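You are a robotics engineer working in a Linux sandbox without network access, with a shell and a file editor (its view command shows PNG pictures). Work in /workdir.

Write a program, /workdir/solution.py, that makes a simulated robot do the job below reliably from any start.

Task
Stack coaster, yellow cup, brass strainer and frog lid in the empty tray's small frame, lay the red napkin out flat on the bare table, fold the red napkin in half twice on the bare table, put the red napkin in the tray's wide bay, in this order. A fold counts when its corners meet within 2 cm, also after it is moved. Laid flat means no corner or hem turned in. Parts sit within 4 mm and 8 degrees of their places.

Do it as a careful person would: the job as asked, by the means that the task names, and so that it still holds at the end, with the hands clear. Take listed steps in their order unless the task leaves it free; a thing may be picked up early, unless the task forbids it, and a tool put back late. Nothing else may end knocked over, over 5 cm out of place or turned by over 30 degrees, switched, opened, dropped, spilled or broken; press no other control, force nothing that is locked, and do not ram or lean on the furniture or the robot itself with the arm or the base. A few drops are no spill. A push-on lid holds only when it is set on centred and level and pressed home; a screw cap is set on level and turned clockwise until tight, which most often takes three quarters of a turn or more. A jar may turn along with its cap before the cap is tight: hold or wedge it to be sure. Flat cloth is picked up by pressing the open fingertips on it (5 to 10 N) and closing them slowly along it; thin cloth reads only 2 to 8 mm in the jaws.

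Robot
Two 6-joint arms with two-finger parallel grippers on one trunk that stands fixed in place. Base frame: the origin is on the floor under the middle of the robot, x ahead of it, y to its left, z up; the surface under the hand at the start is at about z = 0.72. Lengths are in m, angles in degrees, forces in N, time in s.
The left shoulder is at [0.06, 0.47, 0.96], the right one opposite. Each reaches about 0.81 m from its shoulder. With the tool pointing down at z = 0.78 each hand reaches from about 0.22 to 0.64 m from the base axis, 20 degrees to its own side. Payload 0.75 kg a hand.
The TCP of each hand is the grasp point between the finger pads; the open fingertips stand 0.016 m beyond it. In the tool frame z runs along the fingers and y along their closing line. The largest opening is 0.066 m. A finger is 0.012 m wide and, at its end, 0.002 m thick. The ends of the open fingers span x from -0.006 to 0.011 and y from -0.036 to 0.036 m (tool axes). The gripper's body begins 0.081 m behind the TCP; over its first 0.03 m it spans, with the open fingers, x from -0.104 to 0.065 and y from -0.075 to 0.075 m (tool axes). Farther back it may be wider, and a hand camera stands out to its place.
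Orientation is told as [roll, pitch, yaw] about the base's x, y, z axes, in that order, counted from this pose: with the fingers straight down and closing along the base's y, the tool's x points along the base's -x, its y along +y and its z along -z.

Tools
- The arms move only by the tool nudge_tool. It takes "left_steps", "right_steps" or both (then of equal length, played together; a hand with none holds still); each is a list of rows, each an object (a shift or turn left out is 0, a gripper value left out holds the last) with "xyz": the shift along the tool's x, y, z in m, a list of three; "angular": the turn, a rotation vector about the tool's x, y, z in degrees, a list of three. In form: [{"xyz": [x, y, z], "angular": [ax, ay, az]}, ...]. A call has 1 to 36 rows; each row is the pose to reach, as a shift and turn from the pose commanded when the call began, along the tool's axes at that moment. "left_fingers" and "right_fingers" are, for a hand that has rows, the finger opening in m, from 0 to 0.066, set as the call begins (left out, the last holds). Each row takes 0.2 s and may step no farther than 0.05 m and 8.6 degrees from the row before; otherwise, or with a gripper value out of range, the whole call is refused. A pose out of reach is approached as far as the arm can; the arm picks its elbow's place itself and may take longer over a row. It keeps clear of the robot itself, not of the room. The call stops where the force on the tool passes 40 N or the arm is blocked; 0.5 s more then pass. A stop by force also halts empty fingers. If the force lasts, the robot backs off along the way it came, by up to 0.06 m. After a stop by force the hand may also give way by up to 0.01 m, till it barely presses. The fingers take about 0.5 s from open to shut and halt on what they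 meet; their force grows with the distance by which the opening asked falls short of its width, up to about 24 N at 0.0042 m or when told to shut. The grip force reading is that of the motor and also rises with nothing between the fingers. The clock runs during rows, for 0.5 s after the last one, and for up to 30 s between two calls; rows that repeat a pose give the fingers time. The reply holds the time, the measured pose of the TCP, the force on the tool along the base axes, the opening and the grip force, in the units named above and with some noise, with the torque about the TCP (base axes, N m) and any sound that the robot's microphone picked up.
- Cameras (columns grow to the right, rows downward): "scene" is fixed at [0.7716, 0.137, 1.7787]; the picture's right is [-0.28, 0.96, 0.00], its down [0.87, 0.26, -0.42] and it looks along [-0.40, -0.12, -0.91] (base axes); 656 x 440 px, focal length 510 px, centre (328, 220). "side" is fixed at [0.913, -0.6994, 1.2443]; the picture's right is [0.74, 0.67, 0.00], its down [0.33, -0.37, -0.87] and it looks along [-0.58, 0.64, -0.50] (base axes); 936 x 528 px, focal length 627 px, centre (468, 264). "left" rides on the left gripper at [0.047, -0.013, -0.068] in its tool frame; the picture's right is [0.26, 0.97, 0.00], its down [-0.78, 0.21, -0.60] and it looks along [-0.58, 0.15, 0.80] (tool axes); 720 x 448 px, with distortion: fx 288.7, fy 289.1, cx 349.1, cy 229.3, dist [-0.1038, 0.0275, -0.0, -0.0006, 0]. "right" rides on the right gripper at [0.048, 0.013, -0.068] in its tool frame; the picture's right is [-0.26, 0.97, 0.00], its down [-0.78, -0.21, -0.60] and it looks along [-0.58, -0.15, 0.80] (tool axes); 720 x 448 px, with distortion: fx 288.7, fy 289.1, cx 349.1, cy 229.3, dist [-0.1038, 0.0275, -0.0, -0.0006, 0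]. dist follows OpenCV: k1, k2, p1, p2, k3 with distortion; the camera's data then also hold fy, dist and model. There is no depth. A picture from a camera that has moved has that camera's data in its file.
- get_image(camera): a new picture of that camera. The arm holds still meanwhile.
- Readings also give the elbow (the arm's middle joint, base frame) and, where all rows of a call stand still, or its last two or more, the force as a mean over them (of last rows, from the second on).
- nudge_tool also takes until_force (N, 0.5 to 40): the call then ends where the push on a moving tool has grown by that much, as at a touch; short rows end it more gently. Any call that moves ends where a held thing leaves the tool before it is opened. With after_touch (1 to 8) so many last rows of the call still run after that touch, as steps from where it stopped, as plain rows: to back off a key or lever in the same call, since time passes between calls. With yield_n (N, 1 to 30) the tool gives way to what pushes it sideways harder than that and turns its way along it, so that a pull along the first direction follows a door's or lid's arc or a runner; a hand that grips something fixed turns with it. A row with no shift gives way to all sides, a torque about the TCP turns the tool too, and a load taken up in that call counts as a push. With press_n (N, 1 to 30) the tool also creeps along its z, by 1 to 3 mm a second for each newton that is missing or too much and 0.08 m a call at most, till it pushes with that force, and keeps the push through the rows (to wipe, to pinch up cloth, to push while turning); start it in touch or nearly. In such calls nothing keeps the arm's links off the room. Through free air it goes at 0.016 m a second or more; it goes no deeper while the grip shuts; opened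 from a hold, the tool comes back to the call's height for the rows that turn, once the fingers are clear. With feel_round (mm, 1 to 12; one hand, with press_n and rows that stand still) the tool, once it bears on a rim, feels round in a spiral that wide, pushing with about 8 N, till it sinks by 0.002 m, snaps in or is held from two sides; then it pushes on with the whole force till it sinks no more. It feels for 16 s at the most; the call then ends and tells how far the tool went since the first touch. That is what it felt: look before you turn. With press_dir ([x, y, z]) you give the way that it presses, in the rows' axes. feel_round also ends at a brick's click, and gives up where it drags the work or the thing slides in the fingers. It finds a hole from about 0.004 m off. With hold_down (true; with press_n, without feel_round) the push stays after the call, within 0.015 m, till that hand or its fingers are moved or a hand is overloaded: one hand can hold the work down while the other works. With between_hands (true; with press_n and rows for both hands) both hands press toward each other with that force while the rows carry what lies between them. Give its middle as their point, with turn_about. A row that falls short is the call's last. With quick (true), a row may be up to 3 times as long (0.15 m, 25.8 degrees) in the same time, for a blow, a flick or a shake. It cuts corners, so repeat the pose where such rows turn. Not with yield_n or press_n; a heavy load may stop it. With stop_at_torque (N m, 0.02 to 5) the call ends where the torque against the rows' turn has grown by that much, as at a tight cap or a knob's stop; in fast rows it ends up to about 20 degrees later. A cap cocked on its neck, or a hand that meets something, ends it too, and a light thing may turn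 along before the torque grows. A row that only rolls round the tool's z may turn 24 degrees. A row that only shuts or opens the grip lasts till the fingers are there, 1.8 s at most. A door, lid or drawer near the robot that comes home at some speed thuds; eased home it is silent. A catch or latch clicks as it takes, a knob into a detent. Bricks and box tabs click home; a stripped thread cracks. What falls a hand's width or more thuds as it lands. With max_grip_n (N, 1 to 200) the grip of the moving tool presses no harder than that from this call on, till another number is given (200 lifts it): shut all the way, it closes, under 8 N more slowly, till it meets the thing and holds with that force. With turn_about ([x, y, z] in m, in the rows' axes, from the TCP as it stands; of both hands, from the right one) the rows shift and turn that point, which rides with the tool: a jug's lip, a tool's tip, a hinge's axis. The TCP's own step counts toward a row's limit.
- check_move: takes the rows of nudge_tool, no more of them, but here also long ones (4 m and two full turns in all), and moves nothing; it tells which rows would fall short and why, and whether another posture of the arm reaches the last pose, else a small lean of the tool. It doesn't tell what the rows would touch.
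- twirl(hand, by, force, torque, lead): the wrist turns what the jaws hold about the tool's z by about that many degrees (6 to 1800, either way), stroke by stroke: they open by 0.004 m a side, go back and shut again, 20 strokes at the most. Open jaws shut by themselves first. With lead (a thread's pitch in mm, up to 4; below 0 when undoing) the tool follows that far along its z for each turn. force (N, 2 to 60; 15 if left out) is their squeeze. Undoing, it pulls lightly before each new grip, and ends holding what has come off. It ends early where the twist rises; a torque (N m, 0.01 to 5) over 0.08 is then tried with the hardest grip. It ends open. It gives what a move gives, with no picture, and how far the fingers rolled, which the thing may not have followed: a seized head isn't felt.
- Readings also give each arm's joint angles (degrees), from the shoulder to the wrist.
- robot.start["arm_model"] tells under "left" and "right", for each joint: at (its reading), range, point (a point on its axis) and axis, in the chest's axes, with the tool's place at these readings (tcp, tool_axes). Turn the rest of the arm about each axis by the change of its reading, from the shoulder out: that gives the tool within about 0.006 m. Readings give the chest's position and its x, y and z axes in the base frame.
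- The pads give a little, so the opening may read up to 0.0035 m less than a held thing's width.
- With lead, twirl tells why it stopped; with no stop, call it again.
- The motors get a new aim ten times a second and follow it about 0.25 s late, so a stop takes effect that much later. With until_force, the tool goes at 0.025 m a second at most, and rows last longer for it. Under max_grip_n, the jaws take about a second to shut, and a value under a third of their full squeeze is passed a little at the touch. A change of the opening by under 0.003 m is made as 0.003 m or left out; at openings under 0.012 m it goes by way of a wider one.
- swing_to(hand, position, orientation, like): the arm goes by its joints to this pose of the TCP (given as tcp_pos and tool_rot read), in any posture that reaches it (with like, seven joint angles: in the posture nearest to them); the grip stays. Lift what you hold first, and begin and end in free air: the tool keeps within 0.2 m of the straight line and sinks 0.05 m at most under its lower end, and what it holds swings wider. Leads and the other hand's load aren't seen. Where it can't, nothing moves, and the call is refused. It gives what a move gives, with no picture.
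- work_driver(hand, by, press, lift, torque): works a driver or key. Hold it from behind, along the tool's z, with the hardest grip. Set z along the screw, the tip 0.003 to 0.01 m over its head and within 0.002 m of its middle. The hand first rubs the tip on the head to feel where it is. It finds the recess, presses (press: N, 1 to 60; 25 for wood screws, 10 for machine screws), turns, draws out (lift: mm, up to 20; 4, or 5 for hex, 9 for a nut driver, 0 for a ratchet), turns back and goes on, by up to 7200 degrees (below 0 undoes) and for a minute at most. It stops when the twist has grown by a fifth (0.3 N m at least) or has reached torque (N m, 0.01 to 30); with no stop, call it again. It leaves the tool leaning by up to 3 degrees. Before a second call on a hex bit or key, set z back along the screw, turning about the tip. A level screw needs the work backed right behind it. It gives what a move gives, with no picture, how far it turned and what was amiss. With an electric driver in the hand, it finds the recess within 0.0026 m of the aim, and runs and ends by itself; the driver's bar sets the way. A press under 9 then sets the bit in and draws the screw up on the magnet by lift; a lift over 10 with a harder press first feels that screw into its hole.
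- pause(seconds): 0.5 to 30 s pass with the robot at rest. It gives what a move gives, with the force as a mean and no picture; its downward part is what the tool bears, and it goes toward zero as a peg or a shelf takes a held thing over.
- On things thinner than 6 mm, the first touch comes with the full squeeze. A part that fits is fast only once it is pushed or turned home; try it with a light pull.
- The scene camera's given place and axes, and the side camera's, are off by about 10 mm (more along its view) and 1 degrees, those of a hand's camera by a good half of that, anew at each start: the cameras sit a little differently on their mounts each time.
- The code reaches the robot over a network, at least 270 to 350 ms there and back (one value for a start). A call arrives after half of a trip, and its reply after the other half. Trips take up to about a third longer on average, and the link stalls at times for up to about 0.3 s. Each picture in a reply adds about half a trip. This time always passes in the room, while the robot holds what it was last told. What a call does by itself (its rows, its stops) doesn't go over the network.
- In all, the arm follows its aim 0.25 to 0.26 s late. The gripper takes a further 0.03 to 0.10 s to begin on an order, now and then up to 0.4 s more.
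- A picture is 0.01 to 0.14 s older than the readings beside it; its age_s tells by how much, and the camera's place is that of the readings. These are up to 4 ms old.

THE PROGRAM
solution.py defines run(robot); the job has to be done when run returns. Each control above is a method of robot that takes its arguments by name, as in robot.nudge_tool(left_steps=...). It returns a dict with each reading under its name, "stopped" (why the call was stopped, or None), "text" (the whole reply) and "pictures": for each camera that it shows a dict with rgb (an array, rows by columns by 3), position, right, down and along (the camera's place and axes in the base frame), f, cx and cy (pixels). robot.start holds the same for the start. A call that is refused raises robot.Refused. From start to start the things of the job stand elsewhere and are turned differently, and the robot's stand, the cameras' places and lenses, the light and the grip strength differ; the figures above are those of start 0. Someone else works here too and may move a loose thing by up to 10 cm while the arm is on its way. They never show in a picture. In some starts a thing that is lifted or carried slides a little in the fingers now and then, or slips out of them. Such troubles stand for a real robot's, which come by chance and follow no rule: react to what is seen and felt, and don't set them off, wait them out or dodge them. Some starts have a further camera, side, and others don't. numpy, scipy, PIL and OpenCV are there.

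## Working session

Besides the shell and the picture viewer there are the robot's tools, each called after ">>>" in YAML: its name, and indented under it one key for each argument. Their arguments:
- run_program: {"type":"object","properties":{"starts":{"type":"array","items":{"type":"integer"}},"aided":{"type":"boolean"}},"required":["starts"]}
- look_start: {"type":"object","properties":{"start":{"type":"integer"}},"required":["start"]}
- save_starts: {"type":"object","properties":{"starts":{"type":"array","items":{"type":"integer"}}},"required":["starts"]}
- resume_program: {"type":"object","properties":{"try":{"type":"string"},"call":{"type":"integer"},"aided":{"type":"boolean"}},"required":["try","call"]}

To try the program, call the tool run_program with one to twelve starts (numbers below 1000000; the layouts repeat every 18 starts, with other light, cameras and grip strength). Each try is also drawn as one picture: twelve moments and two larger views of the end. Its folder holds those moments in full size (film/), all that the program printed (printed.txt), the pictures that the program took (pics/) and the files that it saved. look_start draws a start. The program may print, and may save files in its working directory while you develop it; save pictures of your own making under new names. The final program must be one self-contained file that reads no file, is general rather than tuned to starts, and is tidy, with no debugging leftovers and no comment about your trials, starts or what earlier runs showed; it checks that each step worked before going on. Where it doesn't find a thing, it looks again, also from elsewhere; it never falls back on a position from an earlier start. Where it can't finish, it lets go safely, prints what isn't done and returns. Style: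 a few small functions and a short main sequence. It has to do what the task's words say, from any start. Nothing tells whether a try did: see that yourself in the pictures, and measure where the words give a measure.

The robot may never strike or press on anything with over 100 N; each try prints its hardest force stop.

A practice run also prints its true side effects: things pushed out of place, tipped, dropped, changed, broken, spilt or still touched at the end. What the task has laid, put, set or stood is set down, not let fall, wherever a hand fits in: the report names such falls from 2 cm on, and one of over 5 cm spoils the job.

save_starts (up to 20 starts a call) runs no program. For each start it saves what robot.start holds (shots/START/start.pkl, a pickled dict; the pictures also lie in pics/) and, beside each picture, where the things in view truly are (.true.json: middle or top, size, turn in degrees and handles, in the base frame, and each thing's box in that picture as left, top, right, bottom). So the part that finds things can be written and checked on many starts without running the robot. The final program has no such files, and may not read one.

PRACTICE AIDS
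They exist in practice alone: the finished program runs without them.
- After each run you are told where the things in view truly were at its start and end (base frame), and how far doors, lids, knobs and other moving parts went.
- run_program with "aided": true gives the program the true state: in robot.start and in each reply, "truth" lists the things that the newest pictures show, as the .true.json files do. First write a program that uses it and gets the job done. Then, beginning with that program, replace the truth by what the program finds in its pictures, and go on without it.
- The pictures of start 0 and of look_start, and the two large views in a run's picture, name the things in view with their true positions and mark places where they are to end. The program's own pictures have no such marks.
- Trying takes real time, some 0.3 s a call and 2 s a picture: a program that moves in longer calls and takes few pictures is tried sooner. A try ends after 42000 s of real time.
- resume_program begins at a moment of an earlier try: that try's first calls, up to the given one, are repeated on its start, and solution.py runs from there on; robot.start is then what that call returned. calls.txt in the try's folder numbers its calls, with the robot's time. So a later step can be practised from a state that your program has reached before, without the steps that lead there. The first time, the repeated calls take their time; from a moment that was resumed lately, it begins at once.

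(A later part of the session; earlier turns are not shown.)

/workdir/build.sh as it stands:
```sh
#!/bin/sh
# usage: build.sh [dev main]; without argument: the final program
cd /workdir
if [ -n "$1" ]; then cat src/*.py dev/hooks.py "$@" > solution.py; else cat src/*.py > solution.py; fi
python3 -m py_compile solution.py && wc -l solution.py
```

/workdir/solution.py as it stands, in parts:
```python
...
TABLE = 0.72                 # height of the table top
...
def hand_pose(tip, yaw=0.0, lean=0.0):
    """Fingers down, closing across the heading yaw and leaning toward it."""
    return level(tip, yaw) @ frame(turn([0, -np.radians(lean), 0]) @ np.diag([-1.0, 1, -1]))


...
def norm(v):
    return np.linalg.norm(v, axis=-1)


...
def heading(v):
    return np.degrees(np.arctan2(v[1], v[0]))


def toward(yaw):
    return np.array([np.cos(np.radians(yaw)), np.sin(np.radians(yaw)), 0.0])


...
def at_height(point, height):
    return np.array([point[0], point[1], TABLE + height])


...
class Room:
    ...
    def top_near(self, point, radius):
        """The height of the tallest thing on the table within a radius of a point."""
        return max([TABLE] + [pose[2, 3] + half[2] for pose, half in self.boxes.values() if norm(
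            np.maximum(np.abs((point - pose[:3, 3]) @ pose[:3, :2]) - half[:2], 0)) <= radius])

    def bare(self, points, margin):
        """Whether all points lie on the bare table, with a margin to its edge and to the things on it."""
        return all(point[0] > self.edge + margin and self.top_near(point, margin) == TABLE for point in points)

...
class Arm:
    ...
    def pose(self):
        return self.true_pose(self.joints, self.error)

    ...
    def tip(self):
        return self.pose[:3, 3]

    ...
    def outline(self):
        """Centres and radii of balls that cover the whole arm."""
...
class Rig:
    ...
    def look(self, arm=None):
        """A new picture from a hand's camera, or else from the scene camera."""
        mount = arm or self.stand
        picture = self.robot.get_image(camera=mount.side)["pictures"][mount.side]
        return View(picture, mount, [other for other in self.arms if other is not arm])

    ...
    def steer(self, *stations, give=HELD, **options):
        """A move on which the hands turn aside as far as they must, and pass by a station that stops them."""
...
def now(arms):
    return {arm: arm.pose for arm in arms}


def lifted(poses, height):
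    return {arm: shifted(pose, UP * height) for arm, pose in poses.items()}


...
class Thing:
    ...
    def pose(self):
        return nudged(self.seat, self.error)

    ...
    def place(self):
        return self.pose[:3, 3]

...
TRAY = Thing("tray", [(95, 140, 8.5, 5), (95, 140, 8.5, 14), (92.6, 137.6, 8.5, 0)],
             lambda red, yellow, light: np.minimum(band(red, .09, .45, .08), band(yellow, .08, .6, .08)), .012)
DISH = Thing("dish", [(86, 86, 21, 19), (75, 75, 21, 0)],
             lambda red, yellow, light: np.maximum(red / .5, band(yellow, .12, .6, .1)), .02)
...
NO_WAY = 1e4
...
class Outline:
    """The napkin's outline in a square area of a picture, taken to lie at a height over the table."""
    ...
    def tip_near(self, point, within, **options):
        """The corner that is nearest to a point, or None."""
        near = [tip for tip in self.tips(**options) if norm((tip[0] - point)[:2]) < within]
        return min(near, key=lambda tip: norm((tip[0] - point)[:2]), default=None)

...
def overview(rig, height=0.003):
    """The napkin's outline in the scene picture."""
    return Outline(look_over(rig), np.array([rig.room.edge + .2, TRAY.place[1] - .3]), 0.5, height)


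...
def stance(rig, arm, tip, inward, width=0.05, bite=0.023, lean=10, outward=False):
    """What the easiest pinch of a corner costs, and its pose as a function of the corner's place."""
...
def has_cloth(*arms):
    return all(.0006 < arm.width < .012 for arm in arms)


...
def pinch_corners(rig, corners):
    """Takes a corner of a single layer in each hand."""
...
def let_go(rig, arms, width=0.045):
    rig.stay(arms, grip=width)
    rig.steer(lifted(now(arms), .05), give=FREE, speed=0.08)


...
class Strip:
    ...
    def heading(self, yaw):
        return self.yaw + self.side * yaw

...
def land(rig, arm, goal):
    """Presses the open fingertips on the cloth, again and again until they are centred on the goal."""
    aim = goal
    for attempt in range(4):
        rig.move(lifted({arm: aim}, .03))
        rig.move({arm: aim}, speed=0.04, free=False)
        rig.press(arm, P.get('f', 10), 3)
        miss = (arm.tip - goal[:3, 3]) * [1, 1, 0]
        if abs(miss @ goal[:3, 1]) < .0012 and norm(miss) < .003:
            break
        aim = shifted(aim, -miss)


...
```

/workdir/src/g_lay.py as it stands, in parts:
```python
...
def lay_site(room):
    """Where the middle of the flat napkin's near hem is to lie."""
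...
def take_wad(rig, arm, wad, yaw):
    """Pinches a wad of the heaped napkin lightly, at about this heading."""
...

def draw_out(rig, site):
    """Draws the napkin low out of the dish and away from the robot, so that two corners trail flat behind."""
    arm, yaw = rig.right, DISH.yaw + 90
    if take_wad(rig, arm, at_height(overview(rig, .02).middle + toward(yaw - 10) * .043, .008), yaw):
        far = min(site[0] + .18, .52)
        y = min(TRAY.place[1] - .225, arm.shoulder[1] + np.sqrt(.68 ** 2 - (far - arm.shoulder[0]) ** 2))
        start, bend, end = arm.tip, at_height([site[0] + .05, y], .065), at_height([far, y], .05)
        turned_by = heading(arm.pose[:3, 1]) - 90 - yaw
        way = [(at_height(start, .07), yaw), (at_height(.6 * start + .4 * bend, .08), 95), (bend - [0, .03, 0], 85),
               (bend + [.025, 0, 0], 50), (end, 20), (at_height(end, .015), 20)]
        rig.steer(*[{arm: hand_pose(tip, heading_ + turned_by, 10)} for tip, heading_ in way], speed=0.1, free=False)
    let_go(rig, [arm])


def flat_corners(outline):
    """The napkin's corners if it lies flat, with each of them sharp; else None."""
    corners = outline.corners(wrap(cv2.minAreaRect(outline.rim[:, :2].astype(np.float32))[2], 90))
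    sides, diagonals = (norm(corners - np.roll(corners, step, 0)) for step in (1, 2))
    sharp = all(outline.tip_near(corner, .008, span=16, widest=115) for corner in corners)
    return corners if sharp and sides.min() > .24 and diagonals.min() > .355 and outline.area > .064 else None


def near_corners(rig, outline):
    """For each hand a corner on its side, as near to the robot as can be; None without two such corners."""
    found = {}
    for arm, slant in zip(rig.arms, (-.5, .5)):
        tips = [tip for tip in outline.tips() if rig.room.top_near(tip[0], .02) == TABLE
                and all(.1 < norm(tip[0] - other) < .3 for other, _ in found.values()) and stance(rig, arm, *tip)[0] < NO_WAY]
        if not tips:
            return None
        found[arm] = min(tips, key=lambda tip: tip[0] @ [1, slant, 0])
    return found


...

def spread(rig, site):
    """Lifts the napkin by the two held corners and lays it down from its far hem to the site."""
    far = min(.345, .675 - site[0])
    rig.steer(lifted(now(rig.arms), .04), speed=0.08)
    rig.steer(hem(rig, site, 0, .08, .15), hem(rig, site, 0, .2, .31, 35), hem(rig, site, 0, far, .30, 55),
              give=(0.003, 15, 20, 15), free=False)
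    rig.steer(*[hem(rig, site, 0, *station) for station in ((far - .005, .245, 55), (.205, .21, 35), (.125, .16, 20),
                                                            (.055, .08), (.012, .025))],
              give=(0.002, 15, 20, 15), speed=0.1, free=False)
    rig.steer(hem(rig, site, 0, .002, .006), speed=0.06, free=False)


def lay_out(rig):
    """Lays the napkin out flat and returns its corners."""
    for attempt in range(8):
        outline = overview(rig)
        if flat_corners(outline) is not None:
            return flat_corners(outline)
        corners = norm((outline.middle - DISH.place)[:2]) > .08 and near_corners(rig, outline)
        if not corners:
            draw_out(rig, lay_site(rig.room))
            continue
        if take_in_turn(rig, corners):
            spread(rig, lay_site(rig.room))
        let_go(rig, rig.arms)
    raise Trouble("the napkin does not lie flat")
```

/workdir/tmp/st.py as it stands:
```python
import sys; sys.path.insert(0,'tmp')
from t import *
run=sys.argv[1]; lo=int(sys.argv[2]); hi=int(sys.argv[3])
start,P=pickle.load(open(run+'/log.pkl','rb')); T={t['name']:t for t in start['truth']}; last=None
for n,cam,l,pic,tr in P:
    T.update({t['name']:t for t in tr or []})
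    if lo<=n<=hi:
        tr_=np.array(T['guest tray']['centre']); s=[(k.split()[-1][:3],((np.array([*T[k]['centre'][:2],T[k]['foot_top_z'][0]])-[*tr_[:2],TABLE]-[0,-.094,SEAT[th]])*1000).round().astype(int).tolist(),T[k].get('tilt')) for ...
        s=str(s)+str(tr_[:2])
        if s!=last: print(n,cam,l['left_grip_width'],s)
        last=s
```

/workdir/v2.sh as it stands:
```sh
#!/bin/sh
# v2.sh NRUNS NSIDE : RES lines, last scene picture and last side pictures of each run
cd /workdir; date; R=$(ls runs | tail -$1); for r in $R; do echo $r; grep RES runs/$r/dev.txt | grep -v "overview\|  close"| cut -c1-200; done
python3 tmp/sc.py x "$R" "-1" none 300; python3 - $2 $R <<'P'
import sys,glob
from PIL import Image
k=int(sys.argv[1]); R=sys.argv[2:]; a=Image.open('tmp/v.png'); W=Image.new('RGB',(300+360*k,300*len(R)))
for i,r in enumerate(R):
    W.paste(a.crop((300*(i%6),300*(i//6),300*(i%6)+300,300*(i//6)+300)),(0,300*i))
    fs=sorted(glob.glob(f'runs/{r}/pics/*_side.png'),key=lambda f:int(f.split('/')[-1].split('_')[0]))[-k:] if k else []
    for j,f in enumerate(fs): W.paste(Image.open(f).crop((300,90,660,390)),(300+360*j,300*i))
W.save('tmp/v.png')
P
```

```bash
cd /workdir && ./v2.sh 4 2; grep -h "overview" runs/12[4-7]*/dev.txt | cut -c1-260
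```

```text
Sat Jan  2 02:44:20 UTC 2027
124_start0
RES Q dict(stop='heap')
RES heap [[167, 168, 5], [25, 63, 1], [49, -59, 1], [208, 67, 1]] (0.39, 0.759)
RES site [ 0.29   -0.0092  0.72  ] 0.24847723469992003 [0.4789 0.0625 0.7615]
RES state stacked 144
125_start2
RES Q dict(stop='heap')
RES heap [[113, 119, 3], [-21, -47, 1], [110, -169, 1], [149, -58, 1]] (0.43, 0.753)
RES site [0.3886 0.0077 0.72  ] 0.35863170571974956 [0.5193 0.0245 0.7613]
RES state stacked 168
126_start9
RES Q dict(stop='heap')
RES heap [[105, 163, 6], [39, 101, 1], [39, -20, 1], [199, 27, 19]] (0.35, 0.767)
RES site [ 0.29   -0.1075  0.72  ] 0.25175507577838496 [ 0.4716 -0.015   0.7646]
RES state stacked 230
127_start17
RES Q dict(stop='heap')
RES heap [[128, 164, 3], [-10, 50, 1], [74, -95, 1], [180, 66, 1]] (0.42, 0.759)
RES site [0.29 0.   0.72] 0.21054877423407944 [0.4594 0.062  0.758 ]
RES state stacked 139
RES  overview area 0.0196 tips [(0, [3, -66], 7), (1, [1, -4], 35), (1, [42, -19], 93), (1, [42, -19], 93), (2, [-5, 15], 166), (3, [-6, -8], -118), (0, [19, -6], -45)] (0.31, 0.766)
RES  overview area 0.0268 tips [(2, [3, 0], 61), (3, [-21, -72], 152), (3, [4, 6], -176), (3, [4, 6], -176), (0, [51, -38], -169), (0, [1, -5], -68)] (0.39, 0.759)
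RES  overview area 0.0188 tips [(0, [8, -62], 22), (1, [5, 1], 42), (1, [49, -16], 104), (2, [-25, 6], 111), (3, [-10, -7], -123), (3, [-10, -7], -123), (0, [17, 0], -56)] (0.31, 0.766)
RES  overview area 0.0296 tips [(1, [4, 0], 14), (2, [-2, 4], 95), (3, [11, -43], 166), (0, [0, -5], -79)] (0.43, 0.753)
RES  overview area 0.0197 tips [(1, [36, -30], 83), (2, [-15, 11], 120), (3, [-8, -8], -138), (3, [-8, -8], -138), (3, [-12, -4], -132), (0, [15, -6], -76), (0, [-12, -67], 7), (1, [0, -5], 20)] (0.32, 0.766)
RES  overview area 0.0242 tips [(2, [2, 0], 52), (3, [-73, -43], 107), (3, [-3, 0], 110), (3, [-3, 0], 110), (0, [5, 1], -48), (0, [5, 1], -48), (1, [2, 1], -23)] (0.35, 0.767)
RES  overview area 0.0197 tips [(1, [5, -9], 22), (2, [-3, 15], 151), (3, [-8, -10], -137), (0, [14, -5], -63), (1, [21, 64], 9), (1, [21, 64], 9)] (0.31, 0.766)
RES  overview area 0.0293 tips [(2, [0, 3], 74), (2, [0, 3], 74), (3, [21, 11], 157), (3, [21, 11], 157), (0, [5, -5], -67), (1, [5, 1], -3)] (0.42, 0.759)
```

View /workdir/tmp/v.png

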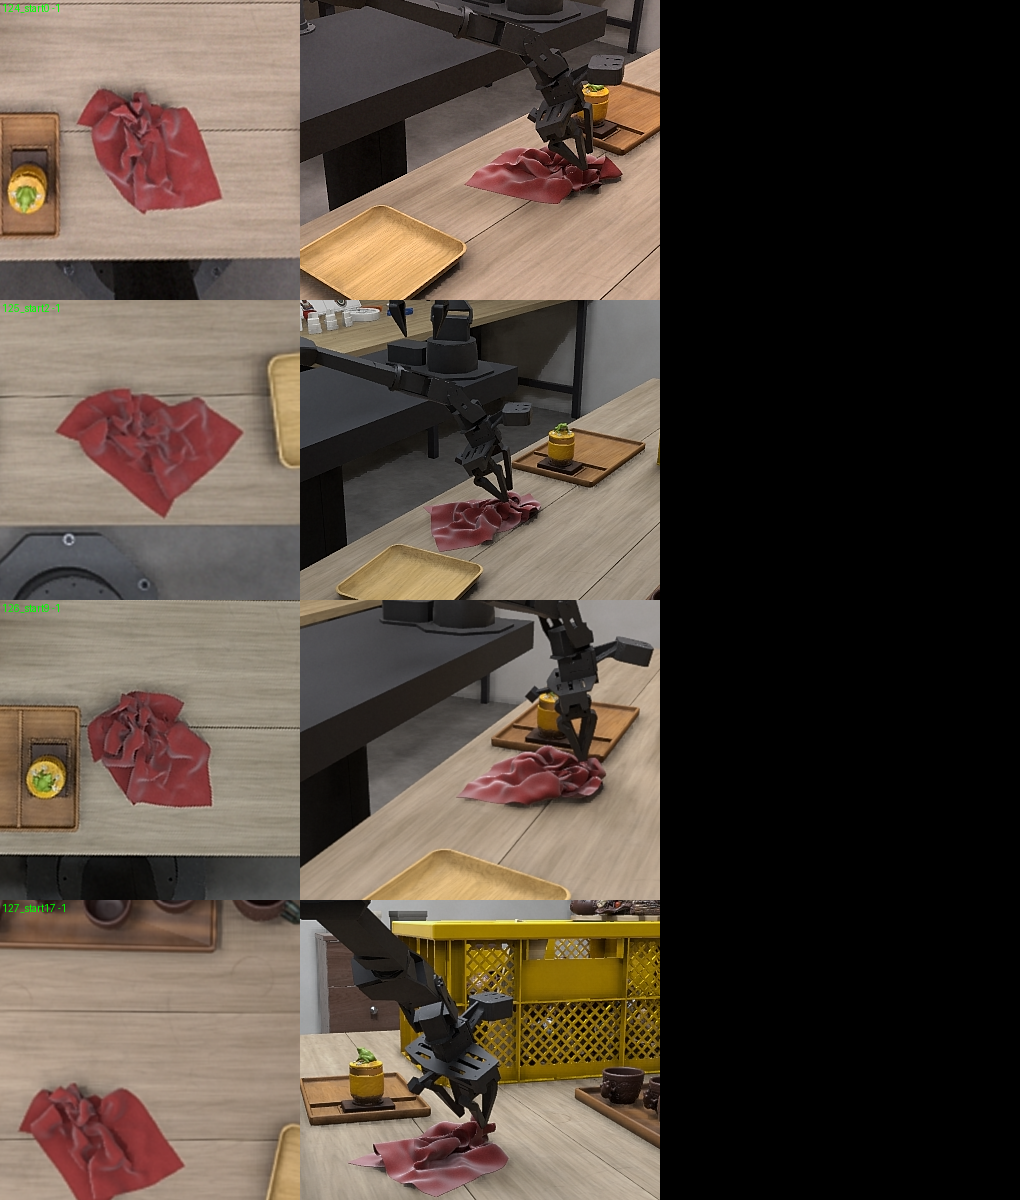

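```bash
cd /workdir && cat tmp/sc.py; python3 tmp/sc.py x "124_start0 126_start9" "-1" none 700
```

```text
# sc.py RUN "starts" "indices of scene pictures after the tag" [tag]: rectified scene pictures
import sys,glob,re,pickle,json
import numpy as np,cv2
from PIL import Image,ImageDraw
run=sys.argv[1]; starts=sys.argv[2].split(); idx=[int(x) for x in sys.argv[3].split()]; tag=sys.argv[4] if len(sys.argv)>4 else 'stacked'
S=int(sys.argv[5]) if len(sys.argv)>5 else 300
cols=len(starts) if len(idx)>1 or len(starts)<7 else 6
tiles=[]
for j in idx:
  for s in starts:
    d=glob.glob(f'runs/{run}_start{s}')[0] if '_' not in s else f'runs/{s}'
    t=open(d+'/dev.txt').read(); k='RES state '+tag
    t=t[t.index(k):] if k in t else t
    n=len(re.findall(r"pic \{'camera': 'scene'",t)); fs=sorted(glob.glob(d+'/pics/*_scene.png'),key=lambda f:int(f.split('/')[-1].split('_')[0]))[-n:] if n else []
    if j>=len(fs) or -j>len(fs): tiles.append(Image.new('RGB',(S,S))); continue
    f=fs[j]; c=json.load(open(f[:-4]+'.json')); im=np.array(Image.open(f).convert('RGB'))
    R=np.array([c['right'],c['down'],c['along']]); 
    def pr(p): q=(p-c['position'])@R.T; return (q[...,:2]/q[...,2:]*c['f']+[c['cx'],c['cy']]).astype(np.float32)
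    x,y=np.meshgrid(np.linspace(.8,.15,130),np.linspace(.4,-.55,190),indexing='ij'); P=np.dstack([x,y,0*x+.722]); px=pr(P); a=cv2.remap(im,px[...,0],px[...,1],1).astype(float)
    lg=np.log(a+8); m=cv2.morphologyEx(((lg[...,0]-2*lg[...,1]+lg[...,2])>.55).astype(np.uint8),cv2.MORPH_OPEN,np.ones((3,3)))>0
    mid=(P[m].min(0)+P[m].max(0))/2 if m.any() else np.array([.4,0,.72])
    x,y=np.meshgrid(np.linspace(.23,-.23,S),np.linspace(.23,-.23,S),indexing='ij'); px=pr(np.dstack([x+mid[0],y+mid[1],0*x+.722]))
    o=Image.fromarray(cv2.remap(im,px[...,0],px[...,1],cv2.INTER_CUBIC)); ImageDraw.Draw(o).text((2,2),f'{s} {j}',fill=(0,255,0)); tiles.append(o)
W=Image.new('RGB',(S*cols,S*((len(tiles)+cols-1)//cols)))
for i,o in enumerate(tiles): W.paste(o,(S*(i%cols),S*(i//cols)))
W.save('tmp/v.png')
```

View /workdir/tmp/v.png

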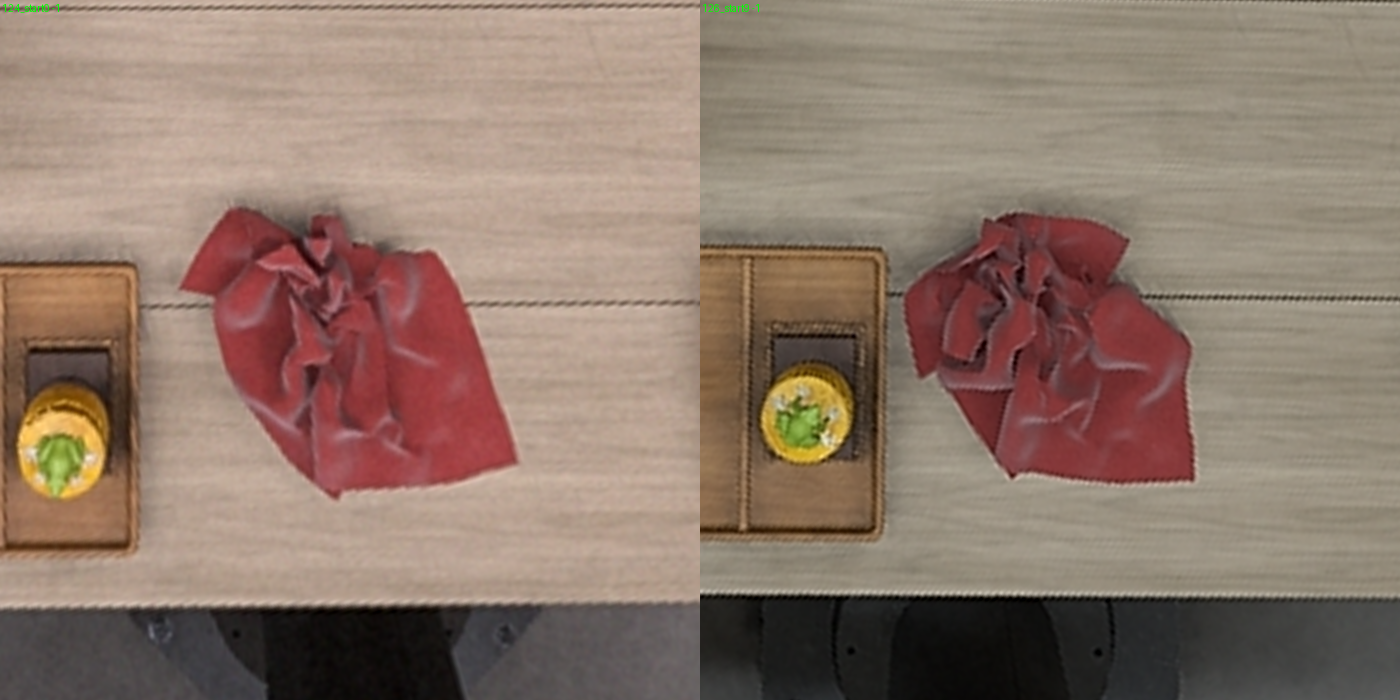

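```bash
cd /workdir && python3 - <<'E'
s=open('src/g_lay.py').read()
a=s.index('def draw_out'); b=s.index('def flat_corners')
s=s[:a]+'''def draw_out(rig, site):
    """Draws the napkin low out of the dish and away from the robot, so that two corners trail flat behind."""
    arm, yaw = rig.right, DISH.yaw + 90
    if take_wad(rig, arm, at_height(overview(rig, .02).middle + toward(yaw - 10) * .043, .008), yaw):
        far = min(site[0] + .17, .52)
        reach = arm.shoulder[1] + np.sqrt(.69 ** 2 - (far - arm.shoulder[0]) ** 2)
        y = min(TRAY.place[1] - .225, reach, max(DISH.place[1] + .31, site[0] - .31))
        start, bend, end = arm.tip, at_height([site[0] + .075, y], .065), at_height([far, y], .05)
        turned_by = heading(arm.pose[:3, 1]) - 90 - yaw
        way = [(at_height(start, .07), yaw), (at_height(.6 * start + .4 * bend, .08), 95), (bend - [0, .04, 0], 88),
               (bend + [.025, -.01, 0], 70), (end, 50), (at_height(end, .015), 50)]
        rig.steer(*[{arm: hand_pose(tip, heading_ + turned_by, 10)} for tip, heading_ in way], speed=0.1, free=False)
    let_go(rig, [arm])


'''+s[b:]
a=s.index('def near_corners'); b=s.index('def spread')
s=s[:a]+'''def right_corner(rig, outline):
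    """The corner for the right hand: on the bare table, in its reach and farthest to the near right. Or None."""
    tips = [tip for tip in outline.tips(widest=110) if rig.room.bare([tip[0]], .012) and stance(rig, rig.right, *tip)[0] < NO_WAY]
    return max(tips, key=lambda tip: tip[0] @ toward(-115), default=None)


def take_in_turn(rig, outline, corner):
    """Pinches the right corner, pulls the near hem straight by it, and pinches the corner at the hem's other end."""
    left, right = rig.arms
    other = outline.rim[np.argmax(outline.rim @ toward(160))]
    if not pinch_corners(rig, {right: corner}):
        return False
    way = min(heading(right.tip - other), -55)
    goal = at_height(other + toward(way) * max(norm(right.tip - other), .25), .025)
    goal[2] += rig.room.top_near(goal, .05) - TABLE
    rig.steer(lifted(now([right]), goal[2] - right.tip[2]), {right: hand_pose(goal, way + 135, 10)}, speed=0.08)
    corner = Outline(rig.look(), other, .12).tip_near(other, .06)
    return bool(corner) and pinch_corners(rig, {left: (corner[0], heading(right.tip - corner[0]) + 45)}) and has_cloth(right)


'''+s[b:]
s=s.replace('''        corners = norm((outline.middle - DISH.place)[:2]) > .08 and near_corners(rig, outline)
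        if not corners:
            draw_out(rig, lay_site(rig.room))
            continue
        if take_in_turn(rig, corners):''','''        corner = norm((outline.middle - DISH.place)[:2]) > .08 and right_corner(rig, outline)
        if not corner:
            draw_out(rig, lay_site(rig.room))
            continue
        if take_in_turn(rig, outline, corner):''')
open('src/g_lay.py','w').write(s)
E
./build.sh dev/st.py dev/log1.py dev/x11.py; for i in 1 2 3 4 5 6; do echo "dict(stop='laid')"; done > dev/q.txt; sed -i 's/for attempt in range(8):\n        outline/X/' solution.py; python3 - <<'E'
s=open('/workdir/solution.py').read()
s=s.replace("for attempt in range(8):\n        outline","for attempt in range(4):\n        outline"); open('/workdir/solution.py','w').write(s)
E
```

```text
1805 solution.py
```

>>> resume_program:
  try: "runs/112_start0"
  call: 128
  aided: true

```text
start 0: the program ran to its end; ended at 335 s after 45 calls; force stops 0; side effects: none; picture: runs/128_start0/film.png
truly, at the start (base frame, m): wooden coaster middle [0.597, 0.286, 0.728], turned 164.0 degrees; yellow guest cup middle [0.587, 0.156, 0.745], turned 103.0 degrees; brass strainer middle [0.428, 0.124, 0.736], turned 94.0 degrees; frog lid middle [0.366, 0.035, 0.737], turned -45.0 degrees; red napkin middle [0.399, -0.296, 0.738], its own corners [[0.318, -0.228, 0.749], [0.323, -0.365, 0.748], [0.481, -0.365, 0.725], [0.466, -0.215, 0.73]], 31% lying open; bare table top [0.493, 0.04, 0.72], turned -90.0 degrees; tray's wide bay top [0.385, 0.364, 0.726], turned -90.0 degrees; guest tray middle [0.385, 0.32, 0.728], turned -90.0 degrees; bamboo dish middle [0.401, -0.297, 0.731], turned -86.0 degrees; spare wooden slat middle [0.692, 0.385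, 0.886], turned -90.0 degrees; white-rimmed tasting cup middle [0.795, 0.153, 0.754], turned -160.0 degrees
truly, at the end (base frame, m): wooden coaster middle [0.385, 0.226, 0.734], turned -90.0 degrees; yellow guest cup middle [0.384, 0.225, 0.765], turned 76.0 degrees; brass strainer middle [0.385, 0.225, 0.784], turned 100.0 degrees; frog lid middle [0.384, 0.224, 0.811], turned -6.0 degrees; red napkin middle [0.411, -0.009, 0.723], its own corners [[0.543, 0.141, 0.725], [0.276, 0.123, 0.721], [0.286, -0.147, 0.725], [0.551, -0.133, 0.722]], 95% lying open; bare table top [0.493, 0.04, 0.72], turned -90.0 degrees; tray's wide bay top [0.385, 0.364, 0.726], turned -90.0 degrees; guest tray middle [0.385, 0.32, 0.728], turned -90.0 degrees; bamboo dish middle [0.402, -0.297, 0.731], turned -86.0 degrees
```

>>> resume_program:
  try: "runs/112_start2"
  call: 150
  aided: true

```text
start 2: the program ran to its end; ended at 408 s after 54 calls; force stops 1, the hardest at 40 N; side effects: none; picture: runs/129_start2/film.png
truly, at the start (base frame, m): wooden coaster middle [0.743, 0.305, 0.728], turned 52.0 degrees; yellow guest cup middle [0.667, 0.168, 0.745], turned 4.0 degrees; brass strainer middle [0.491, 0.064, 0.736], turned -88.0 degrees; frog lid middle [0.484, 0.175, 0.737], turned -159.0 degrees; red napkin middle [0.527, -0.272, 0.738], its own corners [[0.443, -0.208, 0.749], [0.455, -0.345, 0.748], [0.613, -0.337, 0.725], [0.591, -0.188, 0.73]], 31% lying open; bare table top [0.593, 0.09, 0.72], turned -90.0 degrees; tray's wide bay top [0.485, 0.414, 0.726], turned -90.0 degrees; guest tray middle [0.485, 0.37, 0.728], turned -90.0 degrees; spare wooden slat middle [0.791, 0.435, 0.886], turned -90.0 degrees; white tea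 cup middle [0.802, 0.508, 0.872], turned 145.0 degrees; purple-banded tea cup middle [0.765, 0.585, 0.876], turned 171.0 degrees; bamboo dish middle [0.53, -0.273, 0.731], turned -83.0 degrees
truly, at the end (base frame, m): wooden coaster middle [0.484, 0.274, 0.734], turned -89.0 degrees; yellow guest cup middle [0.486, 0.274, 0.765], turned -19.0 degrees; brass strainer middle [0.486, 0.274, 0.784], turned -69.0 degrees; frog lid middle [0.485, 0.274, 0.811], turned 144.0 degrees; red napkin middle [0.495, -0.014, 0.728], its own corners [[0.354, -0.01, 0.725], [0.473, -0.17, 0.721], [0.625, -0.031, 0.721], [0.557, 0.111, 0.724]], 53% lying open; bare table top [0.593, 0.09, 0.72], turned -90.0 degrees; tray's wide bay top [0.485, 0.413, 0.726], turned -90.0 degrees; bamboo dish middle [0.53, -0.273, 0.731], turned -83.0 degrees; guest tray middle [0.485, 0.369, 0.728], turned -90.0 degrees; moss-glazed tasting cup middle [0.899, 0.019, 0.754], turned 150.0 degrees; wooden tea tray middle [0.915, 0.065, 0.73], turned -91.0 degrees; white-rimmed tasting cup middle [0.895, 0.203, 0.754], turned -160.0 degrees; pitted tasting cup middle [0.927, 0.108, 0.756], turned 175.0 degrees; black tasting cup middle [0.924, -0.08, 0.756], turned 125.0 degrees
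```

>>> resume_program:
  try: "runs/112_start9"
  call: 215
  aided: true

```text
start 9: the program ran to its end; ended at 575 s after 74 calls; force stops 0; side effects: none; picture: runs/130_start9/film.png
truly, at the start (base frame, m): wooden coaster middle [0.688, 0.188, 0.728], turned -2.0 degrees; yellow guest cup middle [0.61, -0.067, 0.745], turned -25.0 degrees; brass strainer middle [0.486, -0.085, 0.736], turned -78.0 degrees; frog lid middle [0.357, -0.051, 0.737], turned 148.0 degrees; red napkin middle [0.455, -0.385, 0.738], its own corners [[0.391, -0.301, 0.749], [0.366, -0.436, 0.748], [0.521, -0.471, 0.725], [0.539, -0.322, 0.73]], 32% lying open; bare table top [0.493, -0.06, 0.72], turned -90.0 degrees; tray's wide bay top [0.385, 0.264, 0.726], turned -90.0 degrees; guest tray middle [0.385, 0.22, 0.728], turned -90.0 degrees; spare wooden slat middle [0.691, 0.285, 0.886], turned -90.0 degrees; bamboo dish middle [0.458, -0.387, 0.731], turned -98.0 degrees; white tea cup middle [0.702, 0.358, 0.872], turned 145.0 degrees; white-rimmed tasting cup middle [0.795, 0.053, 0.754], turned -160.0 degrees; purple-banded tea cup middle [0.665, 0.435, 0.876], turned 171.0 degrees
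truly, at the end (base frame, m): wooden coaster middle [0.383, 0.126, 0.734], turned 90.0 degrees; yellow guest cup middle [0.383, 0.127, 0.765], turned 11.0 degrees; brass strainer middle [0.384, 0.127, 0.784], turned -103.0 degrees; frog lid middle [0.385, 0.127, 0.811], turned 143.0 degrees; red napkin middle [0.405, -0.105, 0.723], its own corners [[0.539, 0.043, 0.726], [0.27, 0.025, 0.721], [0.276, -0.242, 0.731], [0.542, -0.233, 0.722]], 93% lying open; bare table top [0.493, -0.06, 0.72], turned -90.0 degrees; tray's wide bay top [0.385, 0.264, 0.726], turned -90.0 degrees; guest tray middle [0.385, 0.22, 0.728], turned -90.0 degrees; bamboo dish middle [0.458, -0.387, 0.731], turned -98.0 degrees
```

```bash
cd /workdir && for r in 128_start0 129_start2 130_start9; do echo $r; grep RES runs/$r/dev.txt | cut -c1-220; done; python3 tmp/sc.py x "128_start0 129_start2 130_start9" "2 3 4 -1" none 330
```

```text
128_start0
RES Q dict(stop='laid')
RES  overview area 0.0202 tips [(1, [-9, 65], 7), (1, [-8, -11], 33), (1, [33, -28], 92), (1, [57, -13], 66), (2, [-30, -10], 99), (2, [-9, 10], 170), (3, [-8, -15], -128), (0, [71, -6], -77), (0, [71, -6], -77), (0, [12
RES  overview area 0.0196 tips [(0, [3, -65], 5), (1, [-1, -4], 32), (1, [35, -19], 89), (1, [35, -19], 89), (1, [35, -19], 89), (1, [44, -19], 91), (2, [-5, 15], 166), (2, [-5, 15], 166), (3, [-6, -8], -117), (3, [-6, -
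RES heap [[77, 85, 5], [0, -70, 1], [170, -163, 1], [157, 55, 1]] (0.43, 0.765)
RES  overview area 0.0286 tips [(1, [2, 0], 18), (2, [-2, 1], 125), (3, [46, -39], 151), (0, [3, -5], -37)] (0.43, 0.765)
RES  close [('r', 2, [-1, -2, 2], 117)]
RES  sweep True [('r', 0.0016, 'hd-235 t10>125', [3, -1, -2], [[12, -2, -3]])]
RES  close [('l', 1, [-2, 0, 2], -10)]
RES  sweep True [('l', 0.0022, 'hd-8 t20>-8', [-1, -1, 3], [[16, 3, 0]])]
RES spread (array([262., 264., 262., 275.]), array([383., 369.])) (0.92, 0.742)
RES  overview area 0.069 tips [(2, [6, 4], 57), (3, [-4, -1], 145), (0, [-4, -5], -128), (1, [4, -8], -40), (1, [4, -8], -40)] (0.95, 0.733)
RES laid [260, 257, 256, 270] [365, 372] true [268. 270. 265. 274.] [386. 376.] (0.95, 0.733) [[4, -8], [6, 4], [-4, -1], [-4, -5]]
RES state laid 173
129_start2
RES Q dict(stop='laid')
RES  overview area 0.0195 tips [(1, [-4, 64], 22), (1, [5, -9], 43), (1, [47, -27], 103), (2, [-21, -3], 120), (3, [-8, -14], -123), (0, [17, -7], -56)] (0.31, 0.766)
RES  overview area 0.0189 tips [(0, [8, -62], 20), (1, [5, 0], 40), (1, [49, -16], 102), (2, [-27, 4], 107), (2, [-27, 4], 107), (3, [-8, -7], -126), (0, [17, 0], -53)] (0.31, 0.766)
RES heap [[65, 97, 2], [-8, -81, 1], [189, -138, 1], [200, 64, 7]] (0.45, 0.764)
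RES  overview area 0.031 tips [(1, [3, 2], 25), (2, [-6, 2], 125), (3, [-5, -6], -145), (0, [63, -8], -133), (0, [4, -5], -35)] (0.45, 0.764)
RES  close [('r', 1, [0, 0, 2], 27)]
RES  sweep True [('r', 0.0017, 'hd25 t10>25', [9, -6, -3], [[14, 0, -4]])]
RES  overview area 0.0564 tips [(1, [-3, 6], 89), (2, [-7, -3], 170), (3, [-1, -7], -95), (3, [-1, -7], -95), (0, [3, 0], 7)] (0.78, 0.756)
RES  overview area 0.0547 tips [(0, [5, 7], 8), (1, [-5, 15], 87), (2, [-9, 4], 166), (2, [-9, 4], 166), (3, [-3, -3], -90)] (0.78, 0.756)
RES heap [[-61, -115, 1], [145, -279, 5], [288, -126, 1], [131, 60, 6]] (0.76, 0.752)
RES  overview area 0.0546 tips [(1, [-7, 6], 90), (2, [-5, -1], 177), (3, [0, -7], -97), (3, [0, -7], -97), (0, [3, 2], -2)] (0.76, 0.752)
RES  overview area 0.053 tips [(1, [-7, 15], 90), (2, [-9, 3], 175), (2, [-9, 3], 175), (3, [0, -3], -93), (0, [6, 9], 0)] (0.76, 0.752)
RES heap [[-28, -22, 5], [91, -182, 1], [243, -43, 1], [175, 99, 4]] (0.53, 0.749)
RES lay_out Trouble the napkin does not lie flat
RES Trouble the napkin does not lie flat
130_start9
RES Q dict(stop='laid')
RES  overview area 0.0203 tips [(1, [-3, -14], 25), (1, [34, -39], 85), (2, [-30, -4], 102), (3, [-10, -13], -137), (0, [48, -17], -102), (0, [11, -11], -76), (1, [9, 61], 9)] (0.32, 0.766)
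RES  overview area 0.0196 tips [(1, [36, -30], 83), (2, [-15, 11], 120), (3, [-12, -4], -132), (3, [-12, -4], -132), (0, [15, -6], -76), (0, [-12, -67], 7), (1, [0, -5], 20)] (0.32, 0.766)
RES heap [[95, 124, 2], [13, 1, 1], [183, -95, 1], [149, 110, 1]] (0.38, 0.765)
RES  overview area 0.0259 tips [(1, [1, 1], 19), (2, [-3, 2], 106), (2, [-3, 2], 106), (3, [47, -60], -152), (3, [49, -14], -166), (3, [27, 10], -128), (0, [3, -1], -56)] (0.38, 0.765)
RES  close [('r', 2, [-4, -1, 2], 106)]
RES  sweep True [('r', 0.0018, 'hd-254 t10>106', [-1, 2, -2], [[16, -2, -19]])]
RES  close [('l', 1, [-2, 2, 2], -10)]
RES  sweep True [('l', 0.0022, 'hd-28 t30>-28', [2, -4, -2], [[13, -9, -5]])]
RES spread (array([265., 254., 243., 277.]), array([379., 356.])) (0.82, 0.746)
RES  overview area 0.0629 tips [(1, [3, -4], -33), (2, [-1, 1], 52), (2, [-1, 1], 52), (3, [-5, -1], 128), (0, [-5, -4], -127)] (0.86, 0.745)
RES  close [('r', 2, [-1, 3, -4], 52)]
RES  sweep True [('r', 0.0016, 'hd52 t5>52', [1, 3, -1], [[15, -4, -18]])]
RES  close [('l', 1, [-1, 0, 0], -40)]
RES  sweep True [('l', 0.0018, 'hd-38 t10>-38', [5, -2, -2], [[17, 0, -3]])]
RES spread (array([263., 267., 262., 277.]), array([384., 371.])) (0.87, 0.745)
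RES  overview area 0.0693 tips [(2, [-1, -1], 58), (2, [-1, -1], 58), (3, [-4, -1], 140), (3, [-4, -1], 140), (0, [-5, -3], -128), (1, [3, -5], -40)] (0.93, 0.731)
RES laid [261, 263, 263, 273] [366, 383] true [270. 267. 266. 276.] [388. 375.] (0.93, 0.731) [[3, -5], [-1, -1], [-4, -1], [-5, -3]]
RES state laid 289
```

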